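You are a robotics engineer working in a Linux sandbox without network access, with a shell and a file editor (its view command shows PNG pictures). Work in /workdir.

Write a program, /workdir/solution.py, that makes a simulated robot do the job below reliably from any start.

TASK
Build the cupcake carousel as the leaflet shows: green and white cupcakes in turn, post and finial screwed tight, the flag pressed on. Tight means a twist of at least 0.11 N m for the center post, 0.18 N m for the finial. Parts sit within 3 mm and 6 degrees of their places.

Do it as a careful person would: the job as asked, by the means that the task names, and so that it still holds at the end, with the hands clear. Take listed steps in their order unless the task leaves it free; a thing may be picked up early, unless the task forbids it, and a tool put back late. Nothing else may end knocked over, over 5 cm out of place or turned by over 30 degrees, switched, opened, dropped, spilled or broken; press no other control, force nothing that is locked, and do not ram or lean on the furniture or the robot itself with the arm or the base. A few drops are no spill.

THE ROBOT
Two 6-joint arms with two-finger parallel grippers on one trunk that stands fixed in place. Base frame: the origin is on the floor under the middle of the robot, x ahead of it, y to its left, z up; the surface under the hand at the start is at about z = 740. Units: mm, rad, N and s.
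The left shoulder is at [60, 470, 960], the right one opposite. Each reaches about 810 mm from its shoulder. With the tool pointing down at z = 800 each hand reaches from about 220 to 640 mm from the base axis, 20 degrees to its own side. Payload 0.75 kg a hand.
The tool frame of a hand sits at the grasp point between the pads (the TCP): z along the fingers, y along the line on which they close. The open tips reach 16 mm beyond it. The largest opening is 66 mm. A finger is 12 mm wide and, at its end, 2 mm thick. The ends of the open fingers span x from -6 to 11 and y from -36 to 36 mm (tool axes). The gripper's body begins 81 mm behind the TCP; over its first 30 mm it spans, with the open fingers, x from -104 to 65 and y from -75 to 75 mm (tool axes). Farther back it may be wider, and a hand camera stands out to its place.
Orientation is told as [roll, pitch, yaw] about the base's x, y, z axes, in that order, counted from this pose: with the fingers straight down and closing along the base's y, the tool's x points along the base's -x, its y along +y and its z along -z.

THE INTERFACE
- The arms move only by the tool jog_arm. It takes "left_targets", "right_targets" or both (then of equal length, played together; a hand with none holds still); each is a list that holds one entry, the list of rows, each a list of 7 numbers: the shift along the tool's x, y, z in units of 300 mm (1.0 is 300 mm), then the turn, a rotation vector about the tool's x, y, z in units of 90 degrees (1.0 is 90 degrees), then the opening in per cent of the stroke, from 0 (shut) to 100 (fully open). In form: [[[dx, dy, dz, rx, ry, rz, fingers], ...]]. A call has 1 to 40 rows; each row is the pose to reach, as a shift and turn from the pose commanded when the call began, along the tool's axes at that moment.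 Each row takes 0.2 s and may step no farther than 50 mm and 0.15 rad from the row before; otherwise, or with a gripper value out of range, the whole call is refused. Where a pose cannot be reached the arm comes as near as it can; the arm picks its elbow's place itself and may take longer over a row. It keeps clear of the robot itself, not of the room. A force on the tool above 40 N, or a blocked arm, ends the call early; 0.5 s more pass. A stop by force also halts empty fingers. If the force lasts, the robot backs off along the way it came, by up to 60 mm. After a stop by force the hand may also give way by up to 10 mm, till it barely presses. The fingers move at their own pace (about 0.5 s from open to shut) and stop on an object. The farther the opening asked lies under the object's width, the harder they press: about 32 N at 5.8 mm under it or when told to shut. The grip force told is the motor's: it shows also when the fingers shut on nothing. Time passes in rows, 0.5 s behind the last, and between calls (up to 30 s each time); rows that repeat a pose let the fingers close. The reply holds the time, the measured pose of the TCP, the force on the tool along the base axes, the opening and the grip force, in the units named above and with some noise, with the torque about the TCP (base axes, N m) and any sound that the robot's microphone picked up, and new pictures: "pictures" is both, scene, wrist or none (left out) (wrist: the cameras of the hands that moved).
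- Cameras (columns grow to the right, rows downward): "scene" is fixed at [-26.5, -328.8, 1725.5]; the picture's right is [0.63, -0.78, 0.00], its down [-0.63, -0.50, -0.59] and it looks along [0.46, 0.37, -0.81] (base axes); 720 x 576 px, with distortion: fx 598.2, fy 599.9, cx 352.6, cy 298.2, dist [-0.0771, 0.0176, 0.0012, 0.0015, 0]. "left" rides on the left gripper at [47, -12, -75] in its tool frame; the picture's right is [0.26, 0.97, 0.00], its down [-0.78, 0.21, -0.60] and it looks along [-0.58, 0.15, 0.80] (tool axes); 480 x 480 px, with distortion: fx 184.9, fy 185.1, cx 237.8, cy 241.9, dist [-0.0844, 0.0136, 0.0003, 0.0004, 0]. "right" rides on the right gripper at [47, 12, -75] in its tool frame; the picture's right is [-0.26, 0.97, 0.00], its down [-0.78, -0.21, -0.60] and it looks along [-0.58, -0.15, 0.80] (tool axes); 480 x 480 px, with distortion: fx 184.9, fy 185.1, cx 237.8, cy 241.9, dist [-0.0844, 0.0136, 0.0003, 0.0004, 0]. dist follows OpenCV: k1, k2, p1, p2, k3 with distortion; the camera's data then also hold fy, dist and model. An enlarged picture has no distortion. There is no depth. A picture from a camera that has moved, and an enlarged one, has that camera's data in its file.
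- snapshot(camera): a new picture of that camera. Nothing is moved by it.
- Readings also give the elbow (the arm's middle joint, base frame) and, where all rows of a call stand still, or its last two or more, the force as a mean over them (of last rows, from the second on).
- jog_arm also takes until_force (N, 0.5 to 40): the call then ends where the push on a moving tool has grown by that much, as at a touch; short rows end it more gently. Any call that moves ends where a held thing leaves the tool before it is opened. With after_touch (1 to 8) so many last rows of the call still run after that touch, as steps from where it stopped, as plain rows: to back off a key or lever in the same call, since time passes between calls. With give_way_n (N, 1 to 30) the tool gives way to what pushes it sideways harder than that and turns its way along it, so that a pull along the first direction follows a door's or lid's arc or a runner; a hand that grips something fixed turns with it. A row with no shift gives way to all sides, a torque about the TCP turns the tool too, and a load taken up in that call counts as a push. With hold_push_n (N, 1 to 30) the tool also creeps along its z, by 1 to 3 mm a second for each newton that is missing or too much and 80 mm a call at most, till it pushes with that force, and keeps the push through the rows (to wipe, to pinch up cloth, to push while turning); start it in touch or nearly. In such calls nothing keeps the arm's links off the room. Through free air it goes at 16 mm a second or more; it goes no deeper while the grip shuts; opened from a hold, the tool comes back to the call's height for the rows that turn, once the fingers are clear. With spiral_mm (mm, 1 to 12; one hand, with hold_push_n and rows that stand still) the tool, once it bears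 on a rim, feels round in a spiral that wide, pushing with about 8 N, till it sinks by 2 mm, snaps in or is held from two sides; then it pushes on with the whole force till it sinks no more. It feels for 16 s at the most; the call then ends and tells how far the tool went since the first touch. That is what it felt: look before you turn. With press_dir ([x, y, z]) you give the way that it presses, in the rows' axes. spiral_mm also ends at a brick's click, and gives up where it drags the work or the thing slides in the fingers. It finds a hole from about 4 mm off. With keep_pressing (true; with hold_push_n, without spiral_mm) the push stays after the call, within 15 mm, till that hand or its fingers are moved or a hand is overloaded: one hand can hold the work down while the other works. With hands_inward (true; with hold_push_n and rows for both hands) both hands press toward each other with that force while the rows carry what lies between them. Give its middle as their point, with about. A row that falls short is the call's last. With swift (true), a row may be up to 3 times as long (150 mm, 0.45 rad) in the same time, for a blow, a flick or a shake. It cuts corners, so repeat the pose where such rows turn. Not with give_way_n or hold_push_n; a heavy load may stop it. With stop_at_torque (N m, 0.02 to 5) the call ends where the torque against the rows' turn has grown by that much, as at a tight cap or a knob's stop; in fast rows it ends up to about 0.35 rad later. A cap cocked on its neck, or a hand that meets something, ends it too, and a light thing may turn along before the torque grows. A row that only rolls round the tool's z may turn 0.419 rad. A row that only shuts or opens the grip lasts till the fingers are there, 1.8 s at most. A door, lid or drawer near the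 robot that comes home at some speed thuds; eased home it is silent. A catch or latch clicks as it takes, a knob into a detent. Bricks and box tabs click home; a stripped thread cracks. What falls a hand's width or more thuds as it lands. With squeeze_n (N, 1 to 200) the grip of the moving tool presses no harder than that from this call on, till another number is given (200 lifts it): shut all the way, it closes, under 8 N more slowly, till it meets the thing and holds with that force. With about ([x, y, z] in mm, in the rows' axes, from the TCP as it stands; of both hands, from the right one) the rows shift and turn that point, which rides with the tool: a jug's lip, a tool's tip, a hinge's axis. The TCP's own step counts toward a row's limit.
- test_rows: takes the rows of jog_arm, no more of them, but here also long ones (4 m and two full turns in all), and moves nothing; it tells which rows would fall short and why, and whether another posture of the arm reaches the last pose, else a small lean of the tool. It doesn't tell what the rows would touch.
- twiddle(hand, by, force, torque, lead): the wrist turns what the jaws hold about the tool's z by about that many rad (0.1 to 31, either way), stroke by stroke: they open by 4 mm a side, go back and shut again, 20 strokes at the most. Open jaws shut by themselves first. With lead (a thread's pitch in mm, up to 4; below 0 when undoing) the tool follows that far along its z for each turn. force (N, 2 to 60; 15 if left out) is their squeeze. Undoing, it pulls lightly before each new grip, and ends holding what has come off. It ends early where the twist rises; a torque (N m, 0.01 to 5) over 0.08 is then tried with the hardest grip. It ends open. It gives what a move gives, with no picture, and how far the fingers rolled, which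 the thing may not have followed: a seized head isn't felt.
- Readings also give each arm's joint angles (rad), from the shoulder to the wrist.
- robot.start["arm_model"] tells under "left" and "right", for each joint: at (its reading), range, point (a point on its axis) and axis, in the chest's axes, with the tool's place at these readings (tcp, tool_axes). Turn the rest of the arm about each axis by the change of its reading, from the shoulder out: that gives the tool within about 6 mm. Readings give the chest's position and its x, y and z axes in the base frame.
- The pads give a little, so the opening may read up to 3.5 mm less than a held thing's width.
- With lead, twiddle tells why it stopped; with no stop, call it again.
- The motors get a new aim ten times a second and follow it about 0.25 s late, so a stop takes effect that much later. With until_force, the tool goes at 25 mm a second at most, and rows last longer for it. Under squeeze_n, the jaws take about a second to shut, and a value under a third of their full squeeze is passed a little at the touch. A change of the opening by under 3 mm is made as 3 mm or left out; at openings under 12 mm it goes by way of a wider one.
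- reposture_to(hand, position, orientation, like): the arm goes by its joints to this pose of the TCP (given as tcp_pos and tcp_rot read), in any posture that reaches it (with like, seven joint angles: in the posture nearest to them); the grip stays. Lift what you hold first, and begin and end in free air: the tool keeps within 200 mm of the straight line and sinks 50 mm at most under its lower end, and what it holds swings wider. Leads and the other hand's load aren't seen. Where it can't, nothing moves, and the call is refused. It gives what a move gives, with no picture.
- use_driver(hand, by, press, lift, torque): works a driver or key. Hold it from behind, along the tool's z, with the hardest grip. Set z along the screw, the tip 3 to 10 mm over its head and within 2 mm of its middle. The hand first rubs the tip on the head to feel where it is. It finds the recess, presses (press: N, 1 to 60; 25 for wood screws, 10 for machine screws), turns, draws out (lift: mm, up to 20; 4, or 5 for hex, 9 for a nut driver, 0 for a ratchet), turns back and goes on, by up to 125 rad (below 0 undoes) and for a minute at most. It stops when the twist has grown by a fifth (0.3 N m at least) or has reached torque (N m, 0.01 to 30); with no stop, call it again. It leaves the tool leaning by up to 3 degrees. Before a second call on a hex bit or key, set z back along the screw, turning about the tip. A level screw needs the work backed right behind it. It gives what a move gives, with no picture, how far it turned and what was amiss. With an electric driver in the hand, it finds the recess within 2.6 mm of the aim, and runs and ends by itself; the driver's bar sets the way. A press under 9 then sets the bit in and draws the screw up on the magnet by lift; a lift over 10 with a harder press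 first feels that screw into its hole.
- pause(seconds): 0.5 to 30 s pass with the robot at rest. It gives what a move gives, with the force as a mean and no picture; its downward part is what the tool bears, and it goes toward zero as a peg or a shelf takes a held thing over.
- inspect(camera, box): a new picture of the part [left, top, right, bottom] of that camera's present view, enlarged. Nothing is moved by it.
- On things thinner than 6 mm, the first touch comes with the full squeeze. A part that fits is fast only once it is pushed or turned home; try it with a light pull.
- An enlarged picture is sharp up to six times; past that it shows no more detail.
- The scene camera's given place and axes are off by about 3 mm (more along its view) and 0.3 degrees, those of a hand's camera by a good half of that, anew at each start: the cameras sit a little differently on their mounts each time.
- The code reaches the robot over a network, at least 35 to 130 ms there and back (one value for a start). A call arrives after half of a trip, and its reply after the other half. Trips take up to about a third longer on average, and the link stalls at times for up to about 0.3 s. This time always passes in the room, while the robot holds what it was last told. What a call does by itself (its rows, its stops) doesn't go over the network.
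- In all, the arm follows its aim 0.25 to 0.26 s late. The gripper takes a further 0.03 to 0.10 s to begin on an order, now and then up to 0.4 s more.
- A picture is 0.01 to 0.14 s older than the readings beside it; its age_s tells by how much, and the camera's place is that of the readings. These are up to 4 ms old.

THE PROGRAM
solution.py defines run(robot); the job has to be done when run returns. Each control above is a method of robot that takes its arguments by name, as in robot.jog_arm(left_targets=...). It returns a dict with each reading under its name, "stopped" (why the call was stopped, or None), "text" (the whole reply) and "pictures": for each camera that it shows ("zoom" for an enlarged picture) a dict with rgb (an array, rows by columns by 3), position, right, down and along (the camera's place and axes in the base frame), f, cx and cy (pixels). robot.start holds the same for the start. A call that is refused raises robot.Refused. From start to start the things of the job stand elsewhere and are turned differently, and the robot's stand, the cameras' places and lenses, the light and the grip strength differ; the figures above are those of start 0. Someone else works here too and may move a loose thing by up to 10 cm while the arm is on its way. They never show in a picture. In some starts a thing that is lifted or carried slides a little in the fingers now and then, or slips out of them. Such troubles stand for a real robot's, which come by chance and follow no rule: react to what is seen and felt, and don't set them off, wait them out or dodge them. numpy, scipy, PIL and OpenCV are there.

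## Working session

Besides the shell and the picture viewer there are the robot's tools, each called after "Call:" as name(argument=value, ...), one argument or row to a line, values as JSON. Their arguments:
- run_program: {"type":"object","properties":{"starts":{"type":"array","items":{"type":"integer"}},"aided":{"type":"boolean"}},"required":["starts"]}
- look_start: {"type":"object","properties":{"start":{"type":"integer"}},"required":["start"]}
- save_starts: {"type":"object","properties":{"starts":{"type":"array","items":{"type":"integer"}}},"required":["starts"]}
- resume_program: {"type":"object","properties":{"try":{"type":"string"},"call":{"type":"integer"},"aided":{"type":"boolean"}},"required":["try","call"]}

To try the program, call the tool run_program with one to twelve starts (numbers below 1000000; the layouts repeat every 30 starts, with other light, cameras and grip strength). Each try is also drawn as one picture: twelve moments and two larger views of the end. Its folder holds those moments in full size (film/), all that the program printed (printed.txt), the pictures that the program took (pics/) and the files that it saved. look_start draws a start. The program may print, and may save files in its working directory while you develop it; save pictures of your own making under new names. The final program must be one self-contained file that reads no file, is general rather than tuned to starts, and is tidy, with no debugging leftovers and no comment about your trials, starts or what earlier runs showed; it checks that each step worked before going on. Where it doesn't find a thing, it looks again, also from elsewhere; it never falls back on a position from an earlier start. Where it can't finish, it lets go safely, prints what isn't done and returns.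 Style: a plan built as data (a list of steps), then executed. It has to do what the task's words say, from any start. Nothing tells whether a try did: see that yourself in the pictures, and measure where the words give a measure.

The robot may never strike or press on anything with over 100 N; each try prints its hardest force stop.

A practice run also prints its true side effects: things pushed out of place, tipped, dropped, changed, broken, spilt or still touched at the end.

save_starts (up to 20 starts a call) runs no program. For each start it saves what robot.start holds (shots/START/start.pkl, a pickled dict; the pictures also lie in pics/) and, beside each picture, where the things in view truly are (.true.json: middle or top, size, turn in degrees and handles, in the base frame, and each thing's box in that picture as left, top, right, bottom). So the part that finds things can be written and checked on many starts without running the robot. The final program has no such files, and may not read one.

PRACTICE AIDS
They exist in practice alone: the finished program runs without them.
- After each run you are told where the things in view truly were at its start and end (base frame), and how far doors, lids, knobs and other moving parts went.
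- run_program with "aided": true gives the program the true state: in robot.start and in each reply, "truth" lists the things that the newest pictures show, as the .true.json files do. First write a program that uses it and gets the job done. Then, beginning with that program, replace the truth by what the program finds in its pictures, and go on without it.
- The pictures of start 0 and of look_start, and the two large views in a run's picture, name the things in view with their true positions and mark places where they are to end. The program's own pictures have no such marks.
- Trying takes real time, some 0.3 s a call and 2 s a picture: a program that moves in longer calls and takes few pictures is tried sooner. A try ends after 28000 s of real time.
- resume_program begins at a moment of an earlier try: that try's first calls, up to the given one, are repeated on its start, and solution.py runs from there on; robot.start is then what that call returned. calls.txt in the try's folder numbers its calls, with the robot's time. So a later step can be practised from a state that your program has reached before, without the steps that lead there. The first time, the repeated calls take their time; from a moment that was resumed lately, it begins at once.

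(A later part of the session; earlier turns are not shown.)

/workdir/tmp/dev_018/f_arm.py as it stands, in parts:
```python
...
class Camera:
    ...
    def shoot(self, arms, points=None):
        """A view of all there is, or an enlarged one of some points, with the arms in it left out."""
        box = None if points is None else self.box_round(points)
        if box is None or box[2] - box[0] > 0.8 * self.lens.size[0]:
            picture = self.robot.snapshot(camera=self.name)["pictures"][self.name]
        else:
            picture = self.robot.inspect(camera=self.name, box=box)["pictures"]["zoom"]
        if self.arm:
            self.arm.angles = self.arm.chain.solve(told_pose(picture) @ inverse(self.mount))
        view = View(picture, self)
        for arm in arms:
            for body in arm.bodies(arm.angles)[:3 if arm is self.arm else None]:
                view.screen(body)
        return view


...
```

View /workdir/tmp/a.jpg

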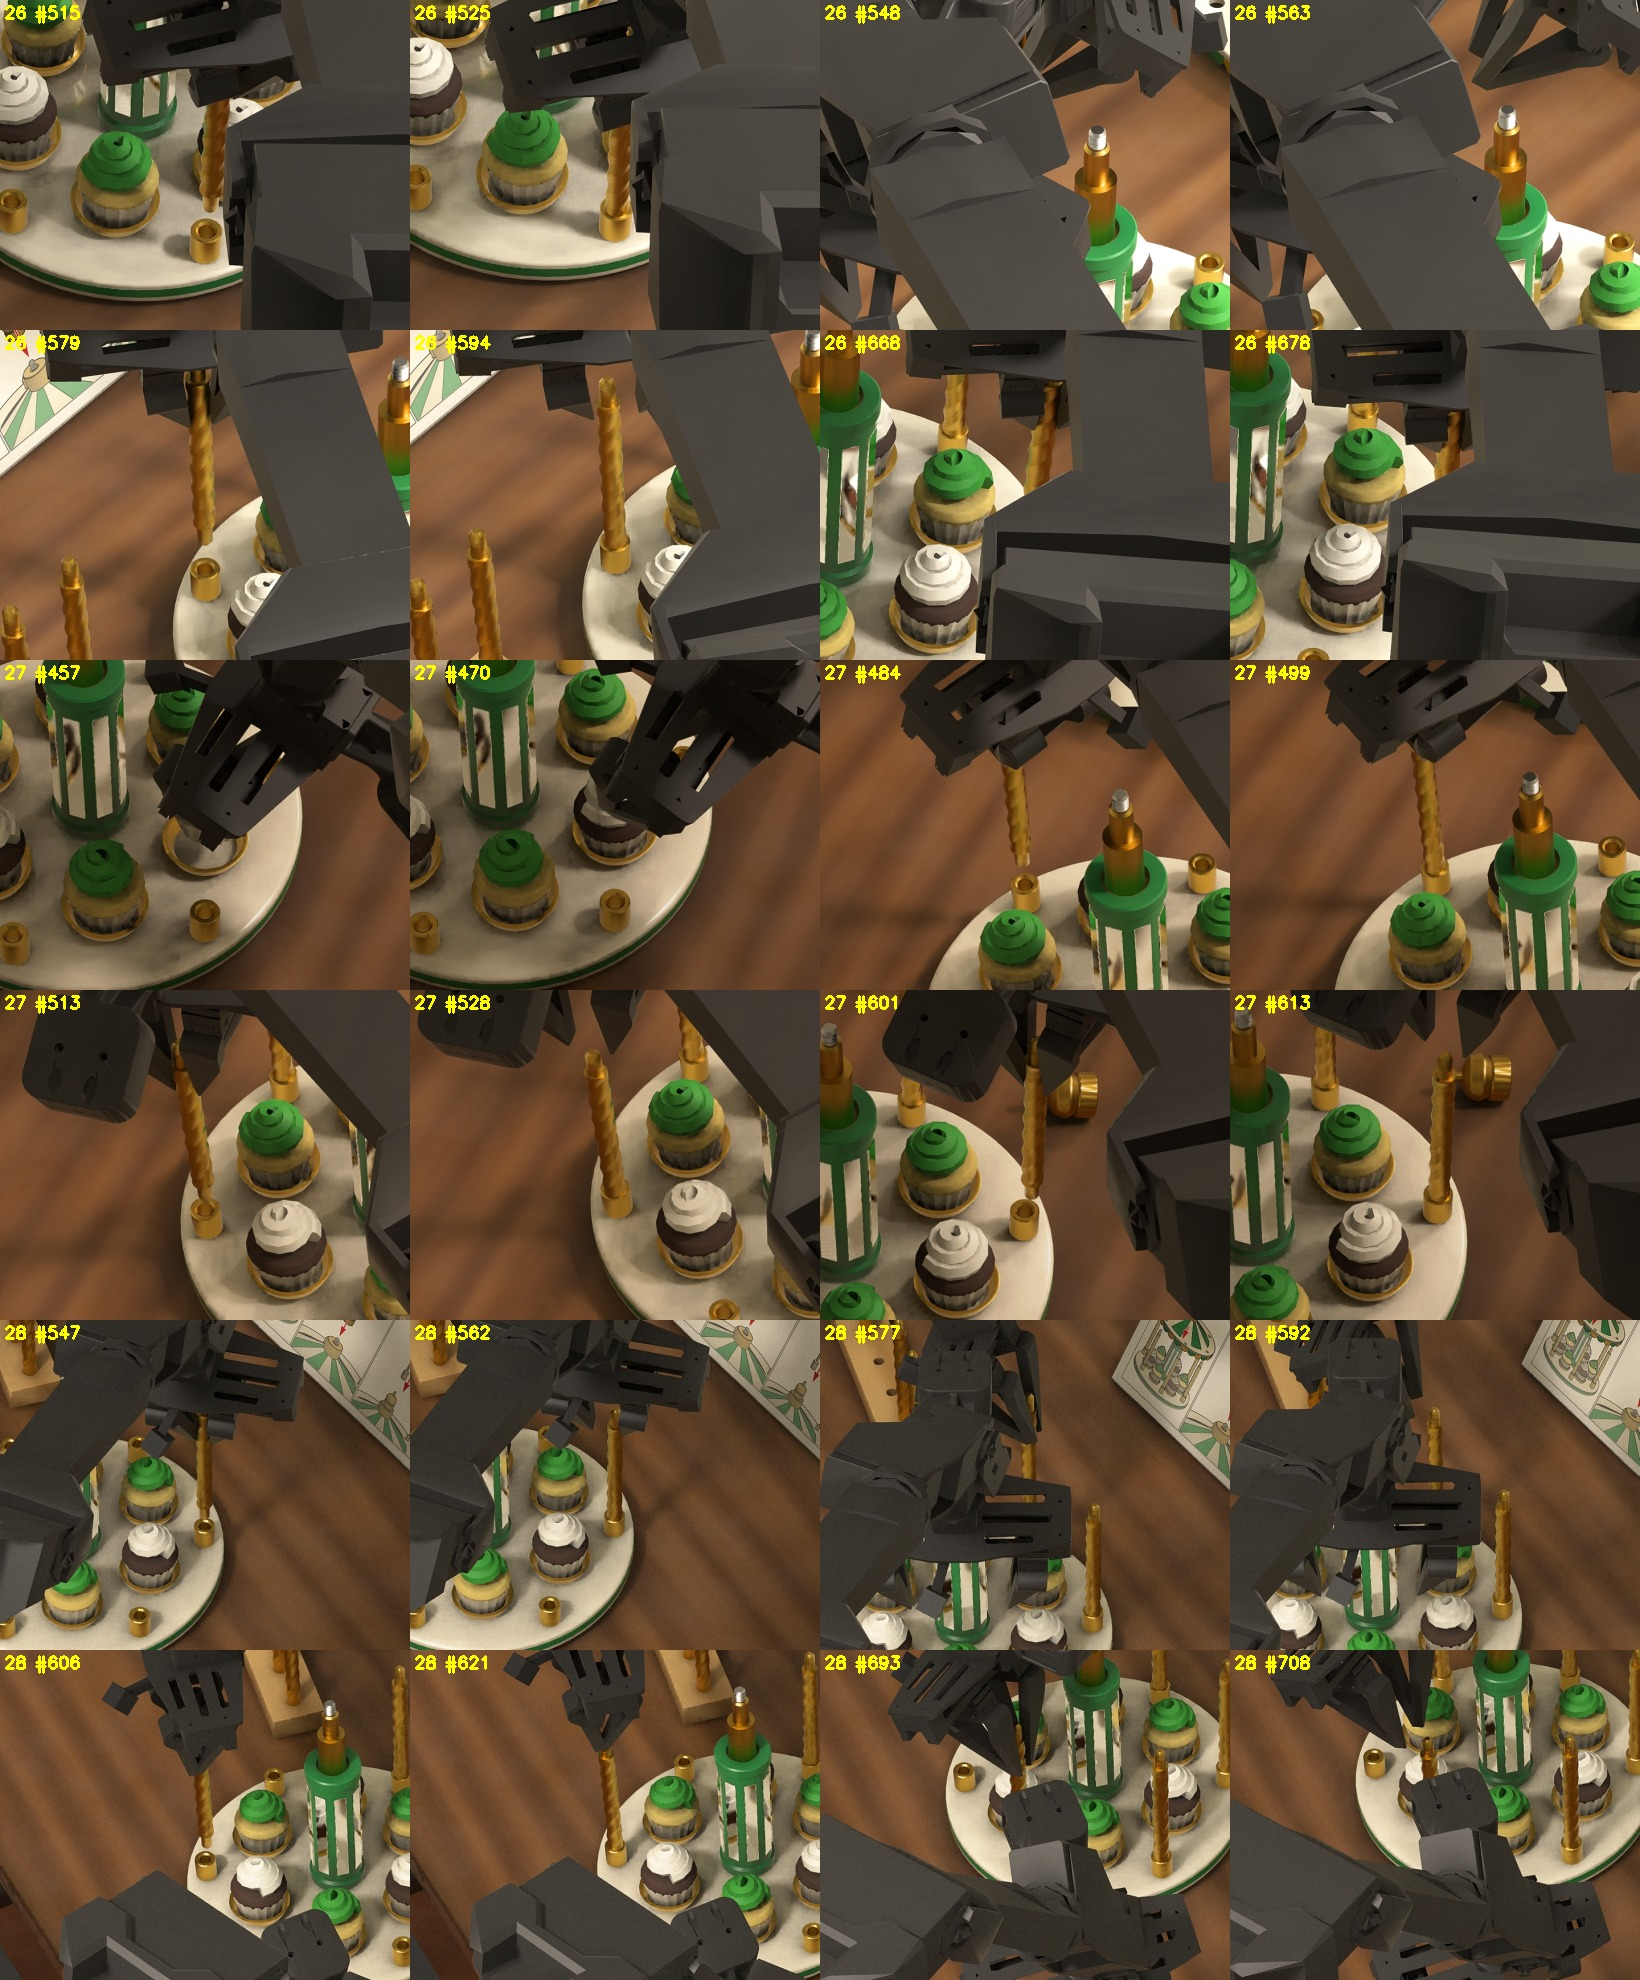

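```bash
cd /workdir && cat dev/g_plan.py
```

```text
# ---------------------------------------------------------------- planning

BEARINGS = np.arange(48) * 7.5 * DEG
LEANS = np.array([-95, -80, -65, -55, -45, -37, -30, -23, -15, 0, 12, 22, 30, 37, 44, 51, 58, 65, 72, 80, 95]) * DEG
BACK_OFF = frame(-45 * Z)
EASY = 0.3
LEDGE = np.array([182, 837])  # x and z of the front edge of the robot's own platform


@dataclass(frozen=True)
class Fitting:
    """How a part goes onto its seat."""
    lips: tuple = (4.0,)  # the heights over the seat at which it may catch
    pushes: tuple = ()  # N, one after the other till it is home
    period: float = 0.0  # the turn that maps the seat on itself
    slack: float = 0.0  # how high it stands till it is screwed or snapped on
    within: float = 2.2  # how high it may seem to stand when it is home
    funnel: float = 0.0  # by how many mm more than others it may seem off, as its seat centres it
    twist: float = 0.0  # N m that it is screwed on with


class Seat(Placed):
    """Where a part goes."""

    def __init__(self, offset, parent=None, fitting=Fitting()):
        super().__init__(offset, parent)
        self.fitting, self.depth, self.slack, self.period = fitting, fitting.lips[0], fitting.slack, fitting.period

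    def beside(self, part):
        return length(part.pose[:2, 3] - self.pose[:2, 3])

    def over(self, part):
        return part.pose[2, 3] - self.pose[2, 3]

    def spin(self, part):
        return heading((inverse(self.pose) @ part.pose)[:3, 0])

    def holds(self, part, aside, height, tilt):
        """Whether a part is within so many mm, sideways and upward, and so many degrees of its place."""
        funnel = self.fitting.funnel
        return (self.beside(part) < aside + funnel and -5 < self.over(part) < height
                and slant(part.pose) < (tilt + 3 * funnel) * DEG)

    def bears(self, part):
        """Whether a part stands on it, though it may not be home yet."""
        height = self.slack + self.fitting.within + 1.2 + self.fitting.funnel
        return self.holds(part, 3, height, 9 if self.slack else 5.5)

    def has(self, part):
        """Whether a part is all the way down on it."""
        return self.holds(part, 2.6, self.fitting.within, 5)

    def takes(self, part):
        """Whether a part is as far down on it as putting it there can get it."""
        return part.caught or self.bears(part) if self.slack else self.has(part)

    def keeps(self, part):
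        """Whether a part is home and, if it has to be, fast."""
        return part.fast if self.slack else self.has(part)


@functools.lru_cache(None)
def grips_on(kind):
    """Tool poses in a part's axes, by hold and lean and then by bearing, with a cost for each hold and lean."""
    grips = np.array([frame(Z * height, tool_axes(0.0, lean)) @ frame(-Z * short)
                      for height, short in kind.holds for lean in LEANS])
    costs = np.array([0.06 * rank + 0.12 * (short > 10.5) + 0.06 * np.abs(LEANS - 25 * DEG)
                      for rank, (_, short) in enumerate(kind.holds)]).ravel()
    foot_in_sight = (unit(-carry(grips, EYE[None])[:, 0]) * (grips[:, :3, :3] @ GAZE)).sum(1) > np.cos(48 * DEG)
    return spun(BEARINGS) @ grips[:, None], (costs + 0.2 * ~foot_in_sight)[:, None]


def best_link(kind, taking, placing, period):
    """From the ease of each grip at two places: the worth of the best carry between them, its ease and its grip."""
    grips, costs = grips_on(kind)
    step = max(1, round(period / BEARINGS[1]))
    placing = np.max([np.roll(placing, shift, 1) for shift in range(0, len(BEARINGS), step)], 0)
    ease = np.minimum(taking, placing)
    worth = ease + 0.1 * (taking + placing) - costs
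    best = np.unravel_index(worth.argmax(), worth.shape)
    return worth[best], ease[best], grips[best]


class Room:
    """Knows what stands where, and finds grips and ways that keep clear of it."""

    def __init__(self, arms):
        self.arms, self.parts, self.fixtures, self.free_spots = arms, [], np.zeros((0, 8)), np.zeros((0, 3))
        self.wall = 700.0  # the y up to which there is room on the left
        self.daring = 0.0  # by how many mm a grip may come closer to things than is comfortable
        self.whim, self.dice = 0.0, np.random.default_rng(0)  # how much chance is mixed into the choice of a grip

    def loose(self, kind):
        return [part for part in self.parts if part.kind is kind and not part.done]

    def missing(self, kind):
        return STOCK[kind] - sum(part.kind is kind for part in self.parts)

    def let_fall(self, part):
        """Takes a part to have fallen straight down, till it is seen again."""
        others = [other for other in self.parts if other is not part]
        part.ride_on(None)
        while part.hull()[:, 2].min() > TABLE + 5 and part.gap_to(others) > 0:
            part.ride_on(None, raised(part.pose, -5.0))

    def other(self, arm):
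        return self.arms[arm is self.arms[0]]

    def nearest_arm(self, part):
        return min(self.arms, key=lambda arm: length(arm.chain.shoulder - part.middle))

    def bulk(self, arm, angles, margin=0.0):
        """Cylinders that cover an arm's forearm and hand."""
        middles, sizes = arm.balls(np.atleast_2d(angles))
        return np.array([(*middle, *Z, size + margin, size + margin)
                         for row in middles for middle, size in zip(row, sizes) if size > 8])

    def solids(self, without=()):
        columns = [(*arm.chain.shoulder - 160 * Z, *Z, 95, 200) for arm in self.arms]
        return np.vstack([self.fixtures, columns, solids_of(part for part in self.parts if part not in without)])

    def clearance(self, arm, angles, gap=None, loaded=True, solids=None):
        """The least room around an arm at each of these joint angles, up to 40 mm."""
        if solids is None:
            solids = np.vstack([self.solids([arm.load]), self.bulk(self.other(arm), self.other(arm).angles, 18)])
        middles, radii = arm.balls(angles, gap, loaded)
        beyond = middles[..., ::2] - LEDGE
        ledge = length(np.maximum(beyond, 0)) + np.minimum(beyond.max(-1), 0)
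        table = middles[..., 2] - TABLE + 3.5 * (radii < 2)  # the fingertips may skim it
        room = np.min([table, self.wall - middles[..., 1], 830 + middles[..., 1], ledge], 0) - radii
        points, axes = middles.reshape(-1, 3), solids[:, 3:6]
        reach = solids[:, 6:7] * np.sqrt(np.maximum(1 - axes ** 2, 0)) + solids[:, 7:8] * np.abs(axes) + 60
        near = ((solids[:, :3] + reach > points.min(0)) & (solids[:, :3] - reach < points.max(0))).all(1)
        for block in np.array_split(solids[near], near.sum() * len(points) // 200000 + 1):
            if len(block):
                room = np.minimum(room, distances(np.float32(middles), np.float32(block)).min(-1) - radii)
        return np.minimum(room.min(-1), 40)

    def route(self, arm, goal, margin, tipping, scatter):
        """Corners in joint space of a way to a goal that keeps a margin and tips a load by so much at most."""
        ends, gap = np.array([arm.angles, goal]), max(arm.gap, arm.opening)
        poses, tight = arm.pose_at(ends), self.clearance(arm, ends, gap) - 1.5
        plumb = unit(poses[:, 2, :3].sum(0))
        upright = np.cos(min(np.arccos(min(poses[0, 2, :3] @ plumb, 1)) + tipping, np.pi)) if arm.load else -1

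        def clear(angles):
            away = arm.chain.travel(angles[:, None], ends)
            room = self.clearance(arm, angles, gap) >= np.minimum((tight + 0.008 * margin * away).min(1), margin)
            return room & (arm.pose_at(angles)[:, 2, :3] @ plumb >= upright)

        @functools.lru_cache(None)
        def joined(first, second):
            line = np.linspace(nodes[first], nodes[second], int(spans[first, second] / 12) + 3)[1:-1]
            return all(clear(line[start::4]).all() for start in (2, 0, 1, 3) if start < len(line))

        anchors = np.vstack([poses, blend(*poses, 2)[:1]])
        inward = unit((arm.chain.shoulder - anchors[:, :3, 3]) * [1, 1, 0])
        nodes = np.vstack([arm.solve(frame(up * Z + back * inward) @ anchors)
                           for up in (0, 35, 80, 140, 220) for back in (0, 50, 120, 200)][1:]
                          + [arm.solve(poses @ frame(-back * Z)) for back in (40, 100)] + [arm.parking])
        seeds = np.vstack([nodes, np.repeat(ends, 10, 0)])
        nodes = np.vstack([nodes, *arm.trail]
                          + [seeds + self.dice.normal(0, spread, seeds.shape) for spread in scatter])
        nodes = nodes[arm.chain.leeway(nodes) > 0.03]
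        nodes = np.vstack([ends, nodes[clear(nodes)]])
        spans = arm.chain.travel(nodes[:, None], nodes)
        costs = 20 + spans + spans ** 2 * (len(scatter) - 1) / 600
        for _ in range(400):
            before, way = dijkstra(costs, indices=0, return_predecessors=True)[1], [1]
            if before[1] < 0:
                break
            while way[-1]:
                way.append(before[way[-1]])
            blocked = [leg for leg in zip(way, way[1:]) if not joined(*leg)]
            if not blocked:
                return nodes[way[::-1]]
            for leg in blocked:
                costs[leg] = costs[leg[::-1]] = np.inf

    def go(self, arm, goal, speed=160.0, alone=False):
        """Takes an arm to a goal; if the other one is in the way, that is parked first."""
        other = self.other(arm)
        crowded = self.clearance(arm, goal, solids=self.bulk(other, other.angles, 18)) < 15
        for margin, tipping, scatter in ((16, 0.55, [0.15]), (16, 1.0, [0.15, 0.3]),
                                         *[(9, 2.5, [0.07, 0.15, 0.3, 0.5])] * 3):
            if crowded and not alone and other.chain.travel(other.angles, other.parking) > 20:
                try:
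                    self.go(other, other.parking, alone=True)
                except Trouble:
                    self.go(arm, arm.parking, alone=True)
                    self.go(other, other.parking, alone=True)
            corners = self.route(arm, goal, margin, tipping, scatter)
            if corners is not None:
                arm.drift[:] = 0
                arm.trail.extend(corners)
                return arm.follow(arm.paced(corners, speed * margin / 16))
            crowded = True
        raise Trouble(f"the {arm.side} arm has no free way")

    def ease(self, arm, part, pose, tools, depth, gap):
        """How well a hand gets to, from and up from a part with each tool pose: 1 is easily, below 0 not at all."""
        shape, tools = tools.shape[:-2], tools.reshape(-1, 4, 4)
        stages = [tools, tools @ BACK_OFF, tools @ frame(BACK_OFF[:3, 3] / 2)]
        stages += [raised(tools, height) for height in np.linspace(0, depth + 12, 2 + int(depth / 40))[1:]]
        angles = arm.solve(np.array(stages))
        ease = np.minimum(arm.chain.leeway(angles).min(0) / 0.22, 1)
        ease[np.abs(angles - angles[0]).max((0, 2)) > 0.5 + depth / 200] = -1
        around, own = self.solids([part]), solids_of([Part(part.kind, pose)]) - np.repeat([0, 2], [6, 2])
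        for stage, joints in enumerate(angles):
            able = np.flatnonzero(ease > 0)
            solids = np.vstack([around, own]) if stage < 3 else around
            for batch in np.array_split(able, len(able) // 100 + 1) if len(able) else ():
                room = self.clearance(arm, joints[batch], min(gap, FULL_GAP), False, solids) + self.daring
                ease[batch] = np.minimum(ease[batch],
                                         np.interp(room, [-20, 0, 2.5, 5, 9, 20], [-1, 0, 0.35, 0.7, 0.9, 1]))
        awkward = (0.1 + 0.2 * part.kind.shape.wide) * np.arccos(np.clip(-tools[:, 2, 2], -1, 1)) ** 2
        awkward += 0.04 * angles[0, :, 3] ** 2
        return (ease / (1 + awkward)).reshape(shape)

    def ease_at(self, arm, part, pose, depth=16.0):
        """The ease of every grip on a part in a pose."""
        ease = self.ease(arm, part, pose, pose @ grips_on(part.kind)[0], depth, part.kind.width + 2 * part.kind.play)
        return ease * (1 - self.whim * self.dice.random((len(ease), 1)))

    def placing(self, arm, seat):
        """The easiest tool pose that puts what an arm holds on a seat, with its ease."""
        grip, spins = inverse(arm.load.pose) @ arm.pose, np.arange(0, 2 * np.pi - 0.01, seat.period or BEARINGS[1])
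        start = 0 if seat.period else seat.spin(arm.load)
        tools = seat.pose @ spun(start + spins) @ grip
        ease = self.ease(arm, arm.load, seat.pose, tools, seat.depth, arm.load.kind.width + 10)
        best = (ease + 0.3 * arm.chain.leeway(arm.solve(tools)).clip(-1, 0.5) + 0.02 * np.cos(spins)).argmax()
        return ease[best], tools[best]

    def rests(self, part, sockets):
        """Places where a part may wait for another grip."""
        if part.kind is POLE:
            return [seat for seat in sockets if Part(POLE, seat.pose).gap_to(set(self.parts) - {part, seat.parent}) > 0]
        room = distances(self.free_spots + 12 * Z, self.solids([part])).min(1) - part.kind.solids[0][2]
        reach = np.max([length(self.free_spots - arm.chain.shoulder) for arm in self.arms], 0)
        worth = np.minimum(room, 70) - 0.25 * reach
        spots = []
        while len(spots) < 3 and (room > 20).any():
            spots.append(self.free_spots[np.where(room > 20, worth, -np.inf).argmax()])
            room[length(self.free_spots - spots[-1]) < 90] = 0
        seats = [Seat(frame(spot)) for spot in spots]
        if part.lying:
            rests = lying_poses(part.kind)
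            seats += [Seat(frame(spot - TABLE * Z) @ rest) for spot in spots[:2] for rest in rests[::len(rests) // 6]]
        return seats

    def choose(self, parts, seat, sockets):
        """Which arm takes which part with which grip, and where to: the seat, or a rest on the way to it."""
        kind = parts[0].kind
        for part in parts if kind is POLE else ():  # a pole's ends are alike; if it lies, the nearer one is its top
            if part.lying and part.pose[:3, 2] @ (self.nearest_arm(part).chain.shoulder - part.middle) < 0:
                part.ride_on(None, part.pose @ frame(2 * kind.shape.middle, about(0, np.pi)))
        placing = {arm: self.ease_at(arm, parts[0], seat.pose, seat.depth) for arm in self.arms}
        taking = {(arm, part): self.ease_at(arm, part, part.pose) for arm in self.arms for part in parts}
        plans = [(*best_link(kind, table, placing[arm], seat.period), arm, part, seat)
                 for (arm, part), table in taking.items()]
        if max(plan[1] for plan in plans) < 2 * EASY:
            part = max(parts, key=lambda part: max(taking[arm, part].max() for arm in self.arms))
            for rest in self.rests(part, sockets):
                there = {arm: self.ease_at(arm, part, rest.pose) for arm in self.arms}
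                onward = max(best_link(kind, there[arm], placing[arm], seat.period)[:2] for arm in self.arms)
                detour = EASY + 0.4 * (kind.slender and not rest.parent and slant(rest.pose) < 0.1)
                for arm in self.arms:
                    worth, ease, grip = best_link(kind, taking[arm, part], there[arm], 0.0)
                    plans.append((min(worth, onward[0]) - detour, min(ease, onward[1]), grip, arm, part, rest))
        _, ease, grip, arm, part, stop = max(plans, key=lambda plan: (plan[1] > 0, plan[0]))
        if ease <= 0:
            raise Hemmed(f"no hand can bring a {kind.name} to its place")
        return arm, part, grip, stop
```

```bash
cd /workdir && cat dev/i_hands.py
```

```text
# ---------------------------------------------------------------- handling

DRAW = 38.0  # how far the rack may be drawn out of the way
MAST, SHOULDER = 4.3, 22.0  # the width of the flag's mast, and the height at which it is clear of the sleeve
SNAPPING = (14.0, 22.0, 30.0, 38.0, 46.0, 54.0)  # N; the joints' friction takes about a third of it


class Hands:
    """Takes parts, puts them down and screws them on."""

    def __init__(self, room, eyes):
        self.room, self.eyes = room, eyes
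        self.origin = None  # where the part in hand was taken from

    def approach(self, arm, part, grip):
        """Brings the open fingers round a part, looking at it on the way."""
        room, kind = self.room, part.kind
        arm.opening = min(kind.width + 2 * kind.play, FULL_GAP)
        before = part.pose @ grip @ BACK_OFF
        rises = np.array([1, 0.6, 0.3, 0]) * np.clip(part.hull()[:, 2].max() + 30 - before[2, 3], 10, 70)
        angles = arm.solve(raised(before, rises))
        able = (arm.chain.leeway(angles) > 0.03) & (room.clearance(arm, angles, arm.opening, solids=room.solids()) > 8)
        room.go(arm, angles[np.argmax(able | (rises == 0))])
        for nearer in (True, False):
            if self.eyes.check_part(arm, part) < SEEN and not part.parent:
                self.eyes.forget(part)
            grips = grip @ frame(rotation=about(1, np.array([0, 5, -5]) * DEG))
            ease = room.ease(arm, part, part.pose, part.pose @ grips, 16, arm.opening)
            if ease.max() < -0.1:
                raise Trouble(f"the {kind.name} needs another grip")
            grip = grips[0 if ease[0] > 0 else ease.argmax()]
            if nearer:
                room.go(arm, arm.solve(part.pose @ grip @ BACK_OFF), 80)
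        arm.line_to(part.pose @ grip, speed=45)
        if arm.home_in(part.pose @ grip, within=1.6, tries=3) > 6:
            arm.settle_aim()
            arm.line_to(arm.pose @ BACK_OFF)
            raise Lost(f"the hand does not get to the {kind.name}")

    @staticmethod
    def shut_on(arm, part, width=None):
        """Shuts the fingers on a part and checks that they met it, where it is so wide."""
        width = width or part.kind.width
        arm.set_fingers(0, part.kind.squeeze)
        if not max(0.72 * width - 2, 1.2) < arm.gap < width + 4:
            arm.set_fingers(part.kind.width + 2 * part.kind.play)
            arm.line_to(arm.pose @ BACK_OFF)
            raise Lost(f"the fingers missed the {part.kind.name}")

    def grasp(self, arm, part, grip):
        """Grips a part, which the fingers centre between them."""
        self.approach(arm, part, grip)
        self.shut_on(arm, part)
        self.origin = Seat(part.pose, fitting=Fitting((16.0,)))
        local = inverse(arm.pose) @ part.pose
        middle = local[:3, 3] - local[:3, 2] * (local[:3, 3] @ local[:3, 2])
        centred = frame(middle * [1, 0, 1], swing(local[:3, 2], local[:3, 2] * [1, 0, 1])) @ frame(-middle) @ local
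        arm.grip.ride_on(arm, arm.pose)
        part.ride_on(arm.grip, arm.pose @ centred)
        arm.load, arm.slipped = part, False
        if part.kind.soft:
            across = part.pose[:3, :3].T @ arm.pose[:3, 1]
            strain = max(1 - (arm.gap + 1) / part.kind.width, 0)
            part.squash = frame(rotation=np.eye(3) - strain * np.outer(across, across))

    def lift(self, arm):
        arm.line_to(raised(arm.pose, 30.0), speed=35)
        self.check_hold(arm)

    def check_hold(self, arm):
        """Checks that a part is still held. If not, opens the fingers, as it may have come to rest between them."""
        part = arm.load
        if arm.emptied or self.eyes.check_grip(arm) < SEEN and arm.gap < 0.72 * part.kind.width - 2:
            arm.load = None
            self.room.let_fall(part)
            arm.set_fingers(part.kind.width + 2 * part.kind.play)
            raise Lost(f"the {part.kind.name} slipped out of the fingers")

    @staticmethod
    def aligned(arm, seat):
        """The tool pose that puts the held part on a seat with the least turn."""
        spin = seat.spin(arm.load)
        spin -= wrap(spin, seat.period) if seat.period else 0
        return seat.pose @ spun(spin) @ inverse(arm.load.pose) @ arm.pose

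    def look_at_seat(self, arm, seat, enough=0.8):
        sunk = max(-seat.over(arm.load) - 1, 0)  # where the seat has stopped a part, the fingers have slid down it
        arm.grip.ride_on(arm, raised(arm.grip.pose, sunk))
        held, guides = self.eyes.check_seat(arm, arm.load, seat, enough)
        if guides < SEEN:
            raise Lost("the base is not where it was")
        if held < SEEN or arm.emptied:
            self.check_hold(arm)

    def hover(self, arm, seat):
        """Carries the held part over a seat."""
        part, mouth = arm.load, carry(seat.pose, seat.depth * Z)
        for _ in range(3):
            ease, tool = self.room.placing(arm, seat)
            if ease <= -0.1:
                raise Trouble(f"the {part.kind.name} can't be put there as it is held")
            angles = arm.solve(raised(tool, seat.depth + 12))
            watched = not seat.parent or self.eyes.post_watcher(arm, angles[None], mouth)
            self.room.go(arm, angles, 120)
            if not watched:
                self.eyes.post_watcher(arm, angles[None], mouth)
            self.look_at_seat(arm, seat) if seat.parent else self.check_hold(arm)
            aligned = self.aligned(arm, seat)
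            change = change_of(inverse(tool) @ aligned)
            ease_now = self.room.ease(arm, part, seat.pose, aligned, seat.depth, part.kind.width + 10)
            if length(change[:3]) < 8 and length(change[3:]) < 0.12 and ease_now > min(ease - 0.2, EASY):
                return
        raise Trouble(f"the {part.kind.name} keeps moving in the fingers")

    def lower(self, arm, seat):
        """Lowers the held part past each lip of its seat; where it catches, lifts it, looks and tries again."""
        part, aside = arm.load, np.zeros(3)
        for lip in seat.fitting.lips:
            goal = max(lip - 11, seat.slack - 2.5) if seat.parent else 0
            for attempt in range(7):
                tool = frame(aside) @ self.aligned(arm, seat)
                if seat.over(part) > lip + 1 or attempt:
                    arm.line_to(raised(tool, lip + 4), speed=40)
                    arm.home_in(raised(tool, lip + 4), (inverse(arm.pose) @ part.pose)[:3, 3], tries=3)
                arm.line_to(raised(tool, goal), speed=14)
                reached = seat.over(part)
                if reached < max(lip - 5.5, seat.slack + 2.5, 4) or not seat.parent:
                    break
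                if attempt == 6 or attempt and reached > lip + 4:
                    self.withdraw(arm, seat)
                arm.line_to(raised(arm.pose, 5.0), speed=20)
                self.look_at_seat(arm, seat)
                aside = 0.35 * attempt * level(2.4 * attempt)
        if goal > seat.slack:
            arm.line_to(raised(frame(aside) @ self.aligned(arm, seat), seat.slack), speed=35)

    @staticmethod
    def withdraw(arm, seat):
        arm.line_to(raised(arm.pose, seat.depth + 10 - seat.over(arm.load)), speed=35)
        raise Trouble(f"the {arm.load.kind.name} does not go into its place")

    @staticmethod
    def press(arm, forces, enough=lambda: False):
        """Pushes down where the hand stands with each of these forces in turn, till it is enough."""
        angles = arm.solve(raised(arm.pose, -1.2))
        with contextlib.suppress(Lost):
            for force in forces:
                rising = np.linspace(arm.push, force, int(abs(force - arm.push) / 5) + 2)[1:]
                arm.follow([angles] * len(rising), rising, rest=1 + (force > 10))
                if enough():
                    break

    def push_home(self, arm, seat):
        """Pushes the held part harder by turns till it is home. Takes it out again if it sits badly."""
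        part, fitting = arm.load, seat.fitting
        for push in fitting.pushes:
            if push:
                self.press(arm, [push])
            self.look_at_seat(arm, seat, 0.55)
            if seat.has(part):
                break
        if fitting.pushes and not seat.bears(part):
            self.withdraw(arm, seat)

    def let_go(self, arm, seat):
        part, before = arm.load, arm.pose
        resting = part.pose if seat.parent else seat.pose @ spun(seat.spin(part) * bool(part.kind.period))
        part.ride_on(seat.parent, resting)
        arm.load, part.squash = None, np.eye(4)
        arm.set_fingers(part.kind.width + 10)
        arm.line_to(before @ BACK_OFF, speed=45)
        if seat.parent and self.eyes.check_seat(arm, part, seat)[0] < 0.6 * SEEN:
            self.eyes.forget(part)

    def put(self, arm, seat):
        self.hover(arm, seat)
        self.lower(arm, seat)
        self.push_home(arm, seat)
        self.let_go(arm, seat)

    def set_down(self, arm, sockets):
        """Puts the held part back, or on a rest."""
        seats = [*self.room.rests(arm.load, sockets), self.origin]
        self.put(arm, max(seats, key=lambda seat: min(self.room.placing(arm, seat)[0], 2 * EASY)))

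    def best_stroke(self, part):
        """The arm and the grips, in clockwise order, of the best turn that can be given to a standing part."""
        grips, costs = grips_on(part.kind)
        strokes = []
        for arm in self.room.arms:
            ease, angles = self.room.ease_at(arm, part, part.pose, 0.0), arm.solve(part.pose @ grips)
            leeway = np.minimum(arm.chain.leeway(angles), 0.5)
            for row, first in np.argwhere(ease > EASY / 2):
                columns = (first - np.arange(25)) % len(BEARINGS)
                smooth = np.abs(np.diff(angles[row, columns], axis=0)).max(1) < 0.3
                for count in range(4, 1 + np.argmin([*(smooth & (ease[row, columns[1:]] > EASY / 2)), False]), 2):
                    used = row, columns[:count + 1]
                    worth = 0.5 * np.log(count) + ease[used].min() + leeway[used].min() - 2 * costs[row, 0]
                    strokes.append((worth, arm, grips[used]))
        if not strokes:
            raise Trouble(f"no hand can turn the {part.kind.name}")
        return max(strokes, key=lambda stroke: stroke[0])[1:]

    def stroke(self, arm, part, seat, grips, readings):
        """Turns a part through these grips, or till it resists, and goes back open. Returns whether it resisted.

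        The torque read while it runs freely is the joints' friction; what is read beyond that is the twist.
        """
        tools = raised(seat.pose @ spun(seat.spin(part)), seat.over(part)) @ grips
        way, twists, reached, resists = arm.solve(tools), [], 0, False
        piece = len(way) // 2 if seat.over(part) > 3.5 else 2
        arm.home_in(tools[0], within=1.3, tries=2)
        self.shut_on(arm, part)
        try:
            while reached < len(way) - 1 and not resists:
                reached += piece
                arm.follow(way[reached - piece + 1:reached + 1], 3.0)
                readings.append(arm.reply[arm.side + "_ft_torque"][2])
                twists.append(readings[-1] - min(np.median(readings), 0.09))
                resists = twists[-1] > 1.55 * seat.fitting.twist or len(twists) > 3 and min(twists[-4:]) > 0.1
            if resists:
                arm.follow([arm.angles], 3.0)
        finally:
            arm.set_fingers(part.kind.width + 2 * part.kind.play)
        arm.follow(arm.paced(way[reached::-1], 190))
        return resists

    def screw(self, part, seat):
        """Runs a part down its thread till it is home and has resisted two strokes in a row."""
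        arm, grips = self.best_stroke(part)
        self.eyes.post_watcher(arm, arm.solve(part.pose @ grips[::4]), seat.pose[:3, 3])
        self.approach(arm, part, grips[0])
        self.eyes.check_seat(arm, part, seat)
        readings, resisted = [], 0
        for _ in range(14):
            for _ in range(48 // len(grips) + 1):
                resisted = resisted + 1 if self.stroke(arm, part, seat, grips, readings) else 0
                if resisted:
                    break
            if self.eyes.check_seat(arm, part, seat)[1] < SEEN:
                raise Lost("the base is not where it was")
            part.caught |= seat.over(part) < seat.slack - 2.5 and seat.bears(part)
            part.fast = resisted >= 2 and seat.has(part)
            if part.fast or resisted > 3 or not (seat.bears(part) or part.caught):
                break
        arm.line_to(arm.pose @ BACK_OFF)

    def best_press(self, flag):
        """The arm and the grip on the flag's mast with which the corners of the fingertips stand over its sleeve."""
        leans = np.array([-58, -51, -44, -37, 37, 44, 51, 58]) * DEG
        bearings, leans = (angles.ravel() for angles in np.meshgrid(BEARINGS, leans))
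        grips = frame(SHOULDER * Z, tool_axes(bearings, leans)) @ frame(-np.outer(1 + 6 * np.sign(leans), X) - 16 * Z)
        costs = 0.6 * np.sin(bearings) ** 2 + 0.8 * np.abs(np.abs(leans) - 46 * DEG) + 0.1 * (leans < 0)
        plans = []
        for arm in self.room.arms:
            ease = self.room.ease(arm, flag, flag.pose, flag.pose @ grips, 0.0, FLAG.width + 2 * FLAG.play)
            worth = np.where(ease > 0, ease - costs, -9) - self.room.whim * self.room.dice.random(len(ease))
            plans.append((worth.max(), arm, grips[worth.argmax()]))
        worth, arm, grip = max(plans, key=lambda plan: plan[0])
        if worth < -8:
            raise Trouble("no hand can press the flag")
        return arm, grip

    def snap_on(self, flag, seat):
        """Holds the flag by its mast and presses on its sleeve, harder and harder, till it is heard to snap on."""
        arm, grip = self.best_press(flag)
        self.eyes.post_watcher(arm, arm.solve(flag.pose @ grip)[None], seat.pose[:3, 3])
        self.approach(arm, flag, grip)
        try:
            self.eyes.check_seat(arm, flag, seat)
            arm.home_in(raised(seat.pose @ spun(seat.spin(flag)), seat.slack) @ grip, tries=3)
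            self.shut_on(arm, flag, MAST)
            arm.heard = ""
            self.press(arm, SNAPPING, lambda: "snap" in arm.heard)
            self.press(arm, [0.0])
            flag.fast = flag.caught = "snap" in arm.heard
        finally:
            arm.set_fingers(FLAG.width + 2 * FLAG.play)
        arm.line_to(arm.pose @ BACK_OFF)
        self.eyes.check_seat(arm, flag, seat)

    def draw_rack(self, part):
        """Draws the rack, by the foot of a middle pole, a little way from a part that it hems in."""
        room = self.room
        poles = [pole for pole in room.loose(POLE) if not pole.parent and not pole.lying]
        if len(poles) < 2 or part.gap_to(poles) > 120:
            return False
        places = np.array([pole.middle for pole in poles])
        way = unit(np.cross(np.linalg.svd(places - places.mean(0))[2][0], Z))
        way *= np.sign((places.mean(0) - part.middle) @ way)
        pole = poles[length(places - 0.9 * places.mean(0) - 0.1 * part.middle).argmin()]
        arm = room.nearest_arm(pole)
        bearing = heading(-way) - heading(pole.pose[:3, 0])
        grips = np.array([frame(height * Z, tool_axes(bearing + aside * DEG, lean * DEG)) for height in (38, 48, 60, 75)
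                          for aside in (0, -12, 12) for lean in (58, 51, 65, 44)])
        ease = room.ease(arm, pole, pole.pose, pole.pose @ grips, 0.0, POLE.width + 2 * POLE.play)
        ahead = room.solids(poles)
        ahead = room.clearance(arm, arm.solve(frame(DRAW * way) @ pole.pose @ grips), solids=ahead[ahead[:, 6] != 25])
        worth = np.minimum(ease, ahead / 10).clip(-1, 2 * EASY) - 0.004 * np.arange(len(grips))
        if worth.max() < 0:
            return False
        self.approach(arm, pole, grips[worth.argmax()])
        self.shut_on(arm, pole)
        arm.line_to(frame(DRAW * way) @ arm.pose, speed=15)
        for other in poles:
            other.ride_on(None, frame(DRAW * way) @ other.pose)
        arm.follow([arm.angles])
        arm.set_fingers(POLE.width + 2 * POLE.play)
        arm.line_to(arm.pose @ BACK_OFF)
        return True
```

```bash
cd /workdir && sed -n '740,967p' runs/018_start22/calls.txt | tr '\n' ';' | sed 's/ s / /g; s/jog_arm/j/g; s/inspect/I/g; s/snapshot/S/g'; echo; ls runs/018_start22/film; cat dev/f_arm.py
```

```text
740 1079.6 j;741 1079.7 I;742 1079.8 I;743 1080.0 I;744 1089.8 j;745 1090.0 I;746 1090.1 I;747 1095.0 j;748 1095.1 S;749 1098.6 j;750 1098.7 S;751 1102.4 j;752 1102.5 S;753 1106.2 j;754 1106.3 S;755 1110.6 j;756 1112.3 j;757 1112.4 S;758 1115.4 j;759 1115.5 S;760 1119.8 j;761 1119.9 S;762 1122.4 j;763 1122.5 S;764 1128.6 j;765 1128.7 I;766 1128.9 I;767 1129.0 I;768 1139.5 j;769 1139.7 I;770 1139.8 I;771 1144.7 j;772 1144.8 S;773 1147.8 j;774 1148.0 S;775 1152.3 j;776 1152.5 S;777 1156.2 j;778 1156.3 S;779 1160.6 j;780 1162.3 j;781 1162.4 S;782 1166.8 j;783 1166.9 S;784 1170.2 j;785 1170.3 S;786 1176.0 j;787 1176.1 S;788 1182.2 j;789 1182.3 I;790 1182.5 I;791 1182.6 I;792 1191.4 j;793 1191.5 I;794 1191.7 I;795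 1203.3 j;796 1204.3 j;797 1204.4 I;798 1206.2 j;799 1206.3 I;800 1209.2 j;801 1210.0 j;802 1210.8 j;803 1211.7 j;804 1212.6 reposture_to;805 1214.6 j;806 1217.1 j;807 1217.2 S;808 1220.7 j;809 1220.8 S;810 1224.1 j;811 1224.2 S;812 1228.0 j;813 1228.1 S;814 1232.2 j;815 1241.0 j;816 1242.4 j;817 1242.5 S;818 1247.0 j;819 1247.1 S;820 1252.2 j;821 1252.3 S;822 1255.5 j;823 1255.6 S;824 1261.9 j;825 1262.0 I;826 1262.1 I;827 1262.3 I;828 1271.7 j;829 1271.8 I;830 1272.0 I;831 1282.9 j;832 1284.0 j;833 1284.0 I;834 1285.8 j;835 1285.9 I;836 1288.6 j;837 1289.4 j;838 1290.4 j;839 1291.3 reposture_to;840 1293.8 j;841 1293.9 S;842 1297.4 j;843 1297.5 S;844 1300.8 j;845 1300.9 S;846 1304.8 j;847 1304.9 S;848 1309.0 j;849 1316.5 j;850 1318.0 j;851 1318.1 S;852 1320.6 j;853 1320.7 S;854 1325.8 j;855 1325.9 S;856 1328.8 j;857 1328.9 S;858 1334.4 j;859 1334.5 I;860 1334.7 I;861 1334.8 I;862 1344.5 j;863 1344.6 I;864 1344.8 I;865 1355.1 j;866 1355.2 I;867 1356.3 j;868 1356.4 I;869 1358.5 j;870 1359.3 j;871 1360.7 j;872 1361.5 reposture_to;873 1364.0 j;874 1364.1 S;875 1367.4 j;876 1367.5 S;877 1371.5 j;878 1371.7 S;879 1375.5 j;880 1375.7 S;881 1379.8 j;882 1388.5 j;883 1390.3 j;884 1390.5 S;885 1395.0 j;886 1395.1 S;887 1399.4 j;888 1399.5 S;889 1402.8 j;890 1402.9 S;891 1408.2 j;892 1408.3 I;893 1408.5 I;894 1408.7 I;895 1418.0 j;896 1418.1 I;897 1418.2 I;898 1429.5 j;899 1429.6 I;900 1431.4 j;901 1431.5 I;902 1434.4 j;903 1435.2 j;904 1436.3 j;905 1437.1 reposture_to;906 1439.6 j;907 1439.7 S;908 1442.8 j;909 1442.9 S;910 1447.0 j;911 1447.1 S;912 1451.0 j;913 1451.1 S;914 1455.2 j;915 1464.0 j;916 1465.0 j;917 1466.4 j;918 1466.5 S;919 1471.2 j;920 1471.4 S;921 1475.1 j;922 1475.2 S;923 1478.5 j;924 1478.6 S;925 1483.9 j;926 1484.0 I;927 1484.1 I;928 1484.4 I;929 1494.1 j;930 1494.2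 I;931 1494.4 I;932 1504.3 j;933 1504.4 I;934 1505.5 j;935 1505.7 I;936 1507.7 j;937 1508.6 j;938 1509.4 j;939 1510.6 j;940 1511.5 reposture_to;941 1514.1 j;942 1514.2 S;943 1517.5 j;944 1517.6 S;945 1521.6 j;946 1521.7 S;947 1525.6 j;948 1525.7 S;949 1529.8 j;950 1537.9 j;951 1539.3 j;952 1539.5 S;953 1544.6 j;954 1544.7 S;955 1547.8 j;956 1547.9 S;957 1554.2 j;958 1554.3 S;959 1560.4 j;960 1560.5 I;961 1560.7 I;962 1560.8 I;963 1570.4 j;964 1570.5 I;965 1570.7 I;966 1574.1 j;967 1580.5 j;
00_0s.png
01_40s.png
02_108s.png
03_155s.png
04_260s.png
05_361s.png
06_559s.png
07_771s.png
08_948s.png
09_1111s.png
10_1367s.png
11_1581s.png


# ---------------------------------------------------------------- cameras and arms

class Trouble(Exception):
    """A step did not go as planned."""


class Lost(Trouble):
    """Something is not where it was."""


class Hemmed(Trouble):
    """No hand gets at a part."""


def told_pose(picture):
    axes = np.c_[picture["right"], picture["down"], picture["along"]]
    return frame(picture["position"], Rotation.from_matrix(axes).as_matrix())


class Camera:
    """The scene camera, or one that rides on an arm."""

    def __init__(self, robot, name, arm=None):
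        self.robot, self.name, self.arm = robot, name, arm
        self.tint, self.errors = np.array([1.12, 1.0, 0.9]), np.zeros(6)
        self.mount = told_pose(robot.start["pictures"][name])
        if arm:
            self.mount = inverse(arm.chain.pose(arm.angles)) @ self.mount
        self.lens = View(robot.start["pictures"][name], self)

    def pose_at(self, angles):
        return (self.arm.pose_at(angles) if self.arm else np.eye(4)) @ self.mount @ nudge(self.errors)

    def box_round(self, points):
        """The part of the picture that shows these points."""
        size = self.lens.size
        pixels = self.lens.pixels(carry(inverse(self.pose_at(self.arm and self.arm.angles)), points))
        low, high = np.clip([pixels.min(0), pixels.max(0)], 0, size)
        half = size * np.clip(((high - low) / size).max(), 1 / 6, 1) / 2
        middle = np.clip((low + high) / 2, half, size - half)
        return np.r_[middle - half, middle + half].round().astype(int).tolist()

    def shoot(self, arms, points=None):
        """A view of all there is, or an enlarged one of some points, with the arms in it left out."""
        box = None if points is None else self.box_round(points)
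        if box is None or box[2] - box[0] > 0.8 * self.lens.size[0]:
            picture = self.robot.snapshot(camera=self.name)["pictures"][self.name]
        else:
            picture = self.robot.inspect(camera=self.name, box=box)["pictures"]["zoom"]
        if self.arm:
            self.arm.angles = self.arm.chain.solve(told_pose(picture) @ inverse(self.mount))
        view = View(picture, self)
        for arm in arms:
            for body in arm.bodies(arm.angles)[:3 if arm is self.arm else None]:
                view.screen(body)
        return view


GIVE = np.array([4.0, 3.2, 2.75, 18.0, 15.0, 15.0]) / 1000  # rad for each N m on a joint
FRICTION = np.array([5.1, 4.0, 5.0, 1.8, 1.6, 5.8]) / 1000  # rad by which an unloaded joint trails its aim
NEAR_ENOUGH = np.array([1.2, 1.2, 1.5, 2.5, 2.5, 4.0]) / 1000  # a joint that is off by less is left to stick


class Arm:
    """Drives one arm along joint paths, making up for its sag, its friction and the errors of its readings."""

    def __init__(self, robot, side):
        self.robot, self.side, self.chain = robot, side, Kinematics(robot.start, side)
        self.errors, self.trim, self.drift = np.zeros(12), np.zeros(6), np.zeros(6)
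        self.grip, self.load, self.opening, self.push = Placed(parent=self), None, FULL_GAP, 0.0
        self.heard, self.slipped, self.trail = "", False, collections.deque(maxlen=24)
        self.read(robot.start)
        self.aim, self.parking, self.camera = self.angles, self.angles, Camera(robot, side, self)

    def read(self, reply):
        self.reply, self.gap = reply, reply[self.side + "_finger_gap"]
        self.heard += str(reply.get("heard") or "")
        self.slipped |= "left the tool" in str(reply.get("stopped"))
        axes = Rotation.from_euler("xyz", reply[self.side + "_tcp_rot"]).as_matrix() @ TOOL_DOWN
        self.angles = self.chain.solve(frame(reply[self.side + "_tcp_pos"], axes))

    @property
    def emptied(self):
        """Whether its load has left the fingers."""
        return self.slipped or self.gap < self.load.kind.width / 2

    def footing(self):
        return frame(self.chain.shoulder) @ nudge(self.errors[6:]) @ frame(-self.chain.shoulder)

    def pose_at(self, angles):
        return self.footing() @ self.chain.pose(angles + self.errors[:6]) @ nudge(self.trim)

    @property
    def pose(self):
        return self.pose_at(self.angles)

    def solve(self, poses):
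        return self.chain.solve(inverse(self.footing()) @ poses @ inverse(nudge(self.trim))) - self.errors[:6]

    def centre_grip(self):
        """Takes a held part to be midway between the pads again; only along them can it slide and swing."""
        self.grip.ride_on(self, self.pose @ nudge(change_of(inverse(self.pose) @ self.grip.pose) * [1, 0, 1, 0, 1, 0]))

    def sight(self, target, bearing, lean, height):
        """Joint angles with the TCP at a height from which the hand's camera looks at a point."""
        tool = frame(rotation=tool_axes(heading(target - self.chain.shoulder) + bearing, lean))
        camera = tool @ self.camera.mount
        distance = (target[2] - height - camera[2, 3]) / camera[2, 2]
        return self.solve(frame(target - carry(camera, distance * Z)) @ tool)

    def balls(self, angles, gap=None, loaded=True):
        load = np.zeros((0, 4))
        if self.load and loaded:
            load = balls_of(self.load.kind).copy()
            load[:, :3] = carry(inverse(self.pose) @ self.load.pose, load[:, :3])
        middles, radii = self.chain.balls(angles + self.errors[:6], self.gap if gap is None else gap, load)
        return carry(self.footing(), middles), radii

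    def bodies(self, angles):
        """Points whose hulls cover the fingers, the rest of the hand and the two links."""
        joints = carry(self.footing(), self.chain.chain(angles + self.errors[:6])[1])
        pieces = [np.c_[carry(self.pose_at(angles), piece[:, :3]), piece[:, 3]] for piece in self.chain.hand(self.gap)]
        pieces += [np.c_[joints[ends], [48, 48]] for ends in ([1, 2], [2, 4])]
        return [(piece[:, None, :3] + piece[:, 3:, None] * STAR).reshape(-1, 3) for piece in pieces]

    def sag(self, angles, push=0.0):
        """How far the joints give way to the weights, and to pressing down with so many N."""
        poses, points, axes = self.chain.chain(angles)
        weights = [(7.8, points[..., 1:3, :].mean(-2), 2), (6.9, points[..., 3:5, :].mean(-2), 4),
                   (7.8, carry(poses, [(-10, 0, -120)])[..., 0, :], 6),
                   ((self.load.kind.weight if self.load else 0) - push, poses[..., :3, 3], 6)]
        return GIVE * sum(np.cross(axes, points - place[..., None, :])[..., 2] * np.expand_dims(weight, -1) / 1000
                          * (np.arange(6) < joints) for weight, place, joints in weights)

    def lag(self):
        """How far the joints are held back by friction and by what the hand meets."""
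        return self.aim + self.sag(self.angles, self.push) + self.drift - self.angles

    def settle_aim(self):
        """Gives the arm a known aim where it stands."""
        self.aim, self.push = self.angles - self.sag(self.angles), 0.0
        pose = self.chain.pose(self.aim)
        turns = Rotation.from_matrix(pose[:3, :3] @ TOOL_DOWN).as_euler("xyz")
        self.read(self.robot.reposture_to(hand=self.side, position=pose[:3, 3].tolist(), orientation=turns.tolist(),
                                          like=np.insert(self.aim, 2, 0).tolist()))

    def send(self, aims, **options):
        """Plays joint aims as rows, in as many calls as they need."""
        aims, rows = list(aims), []
        while aims:
            back, last = inverse(self.chain.pose(self.aim)), self.aim
            while aims and len(rows) < 40:
                step = change_of(inverse(self.chain.pose(last)) @ self.chain.pose(aims[0]))
                if length(step[:3]) > 46 or length(step[3:]) > 0.14:
                    aims.insert(0, (last + aims[0]) / 2)
                    continue
                last = aims.pop(0)
                row = change_of(back @ self.chain.pose(last)) / np.repeat([300, np.pi / 2], 3)
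                rows.append([*row.tolist(), float(np.clip(100 * self.opening / FULL_GAP, 0, 100))])
            self.aim = last
            self.read(self.robot.jog_arm(**{self.side + "_targets": [rows]}, pictures="none", **options))
            rows = []
            reason, short = self.reply["stopped"], "out of reach" in self.reply["text"]
            if reason or short:
                self.settle_aim()
                raise Lost(f"the {self.side} arm was stopped: {reason}") if reason else Trouble("a pose is too far")

    def follow(self, path, push=0.0, rest=0, **options):
        """Goes through joint angles, one a row, aiming ahead of each joint by its friction."""
        aims, there, self.push = [], self.angles, np.ravel(push)[-1]
        for angles, sag in zip(path, self.sag(np.array(path), push)):
            friction = FRICTION + 0.4 * np.abs(sag)
            ahead = angles + friction * np.clip((angles - there) / NEAR_ENOUGH, -1, 1)
            aims.append(ahead - sag - self.drift)
            there = np.clip(there, ahead - friction, ahead + friction)
        self.send(aims + aims[-1:] * rest, **options)
        return self.angles - there

    def paced(self, corners, speed):
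        """Rows along straight lines in joint space that start and end gently; speed is in mm a second."""
        corners = np.array(corners)
        dense = np.vstack([corners[:1]] + [np.linspace(a, b, 9)[1:] for a, b in zip(corners, corners[1:])])
        way = np.r_[0, np.cumsum(self.chain.travel(dense[:-1], dense[1:]) + 1e-6)]
        count = int(way[-1] / (0.2 * speed)) + 2
        steps = np.minimum(np.minimum(np.arange(count) + 1, 0.5 * (count - np.arange(count))), 2)
        return np.array([np.interp(way[-1] * np.cumsum(steps) / steps.sum(), way, joint) for joint in dense.T]).T

    def line_to(self, *poses, speed=60.0, **options):
        line = np.vstack([blend(start, end, 4) for start, end in zip([self.pose, *poses], poses)])
        return self.follow(self.paced([self.angles, *self.solve(line)], speed), **options)

    def set_fingers(self, opening, squeeze=200.0):
        """Opens or shuts the fingers while the arm keeps its aim."""
        self.opening = min(opening, FULL_GAP)
        self.send([self.aim] * (3 if opening else 8 if squeeze < 8 else 5), squeeze_n=float(squeeze))

    def home_in(self, pose, point=np.zeros(3), within=1.0, tries=4):
        """Corrects the arm till a point (tool axes) is where this pose puts it. Returns what is left, in mm."""
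        for attempt in range(tries + 1):
            miss = length(carry(self.pose, point) - carry(pose, point))
            askew = length(change_of(inverse(self.pose) @ pose)[3:])
            if attempt == tries or (miss < within and askew < 0.015 * within):
                return miss
            self.drift = np.clip(self.drift + 0.3 * self.follow([self.solve(pose)]), -0.008, 0.008)
```

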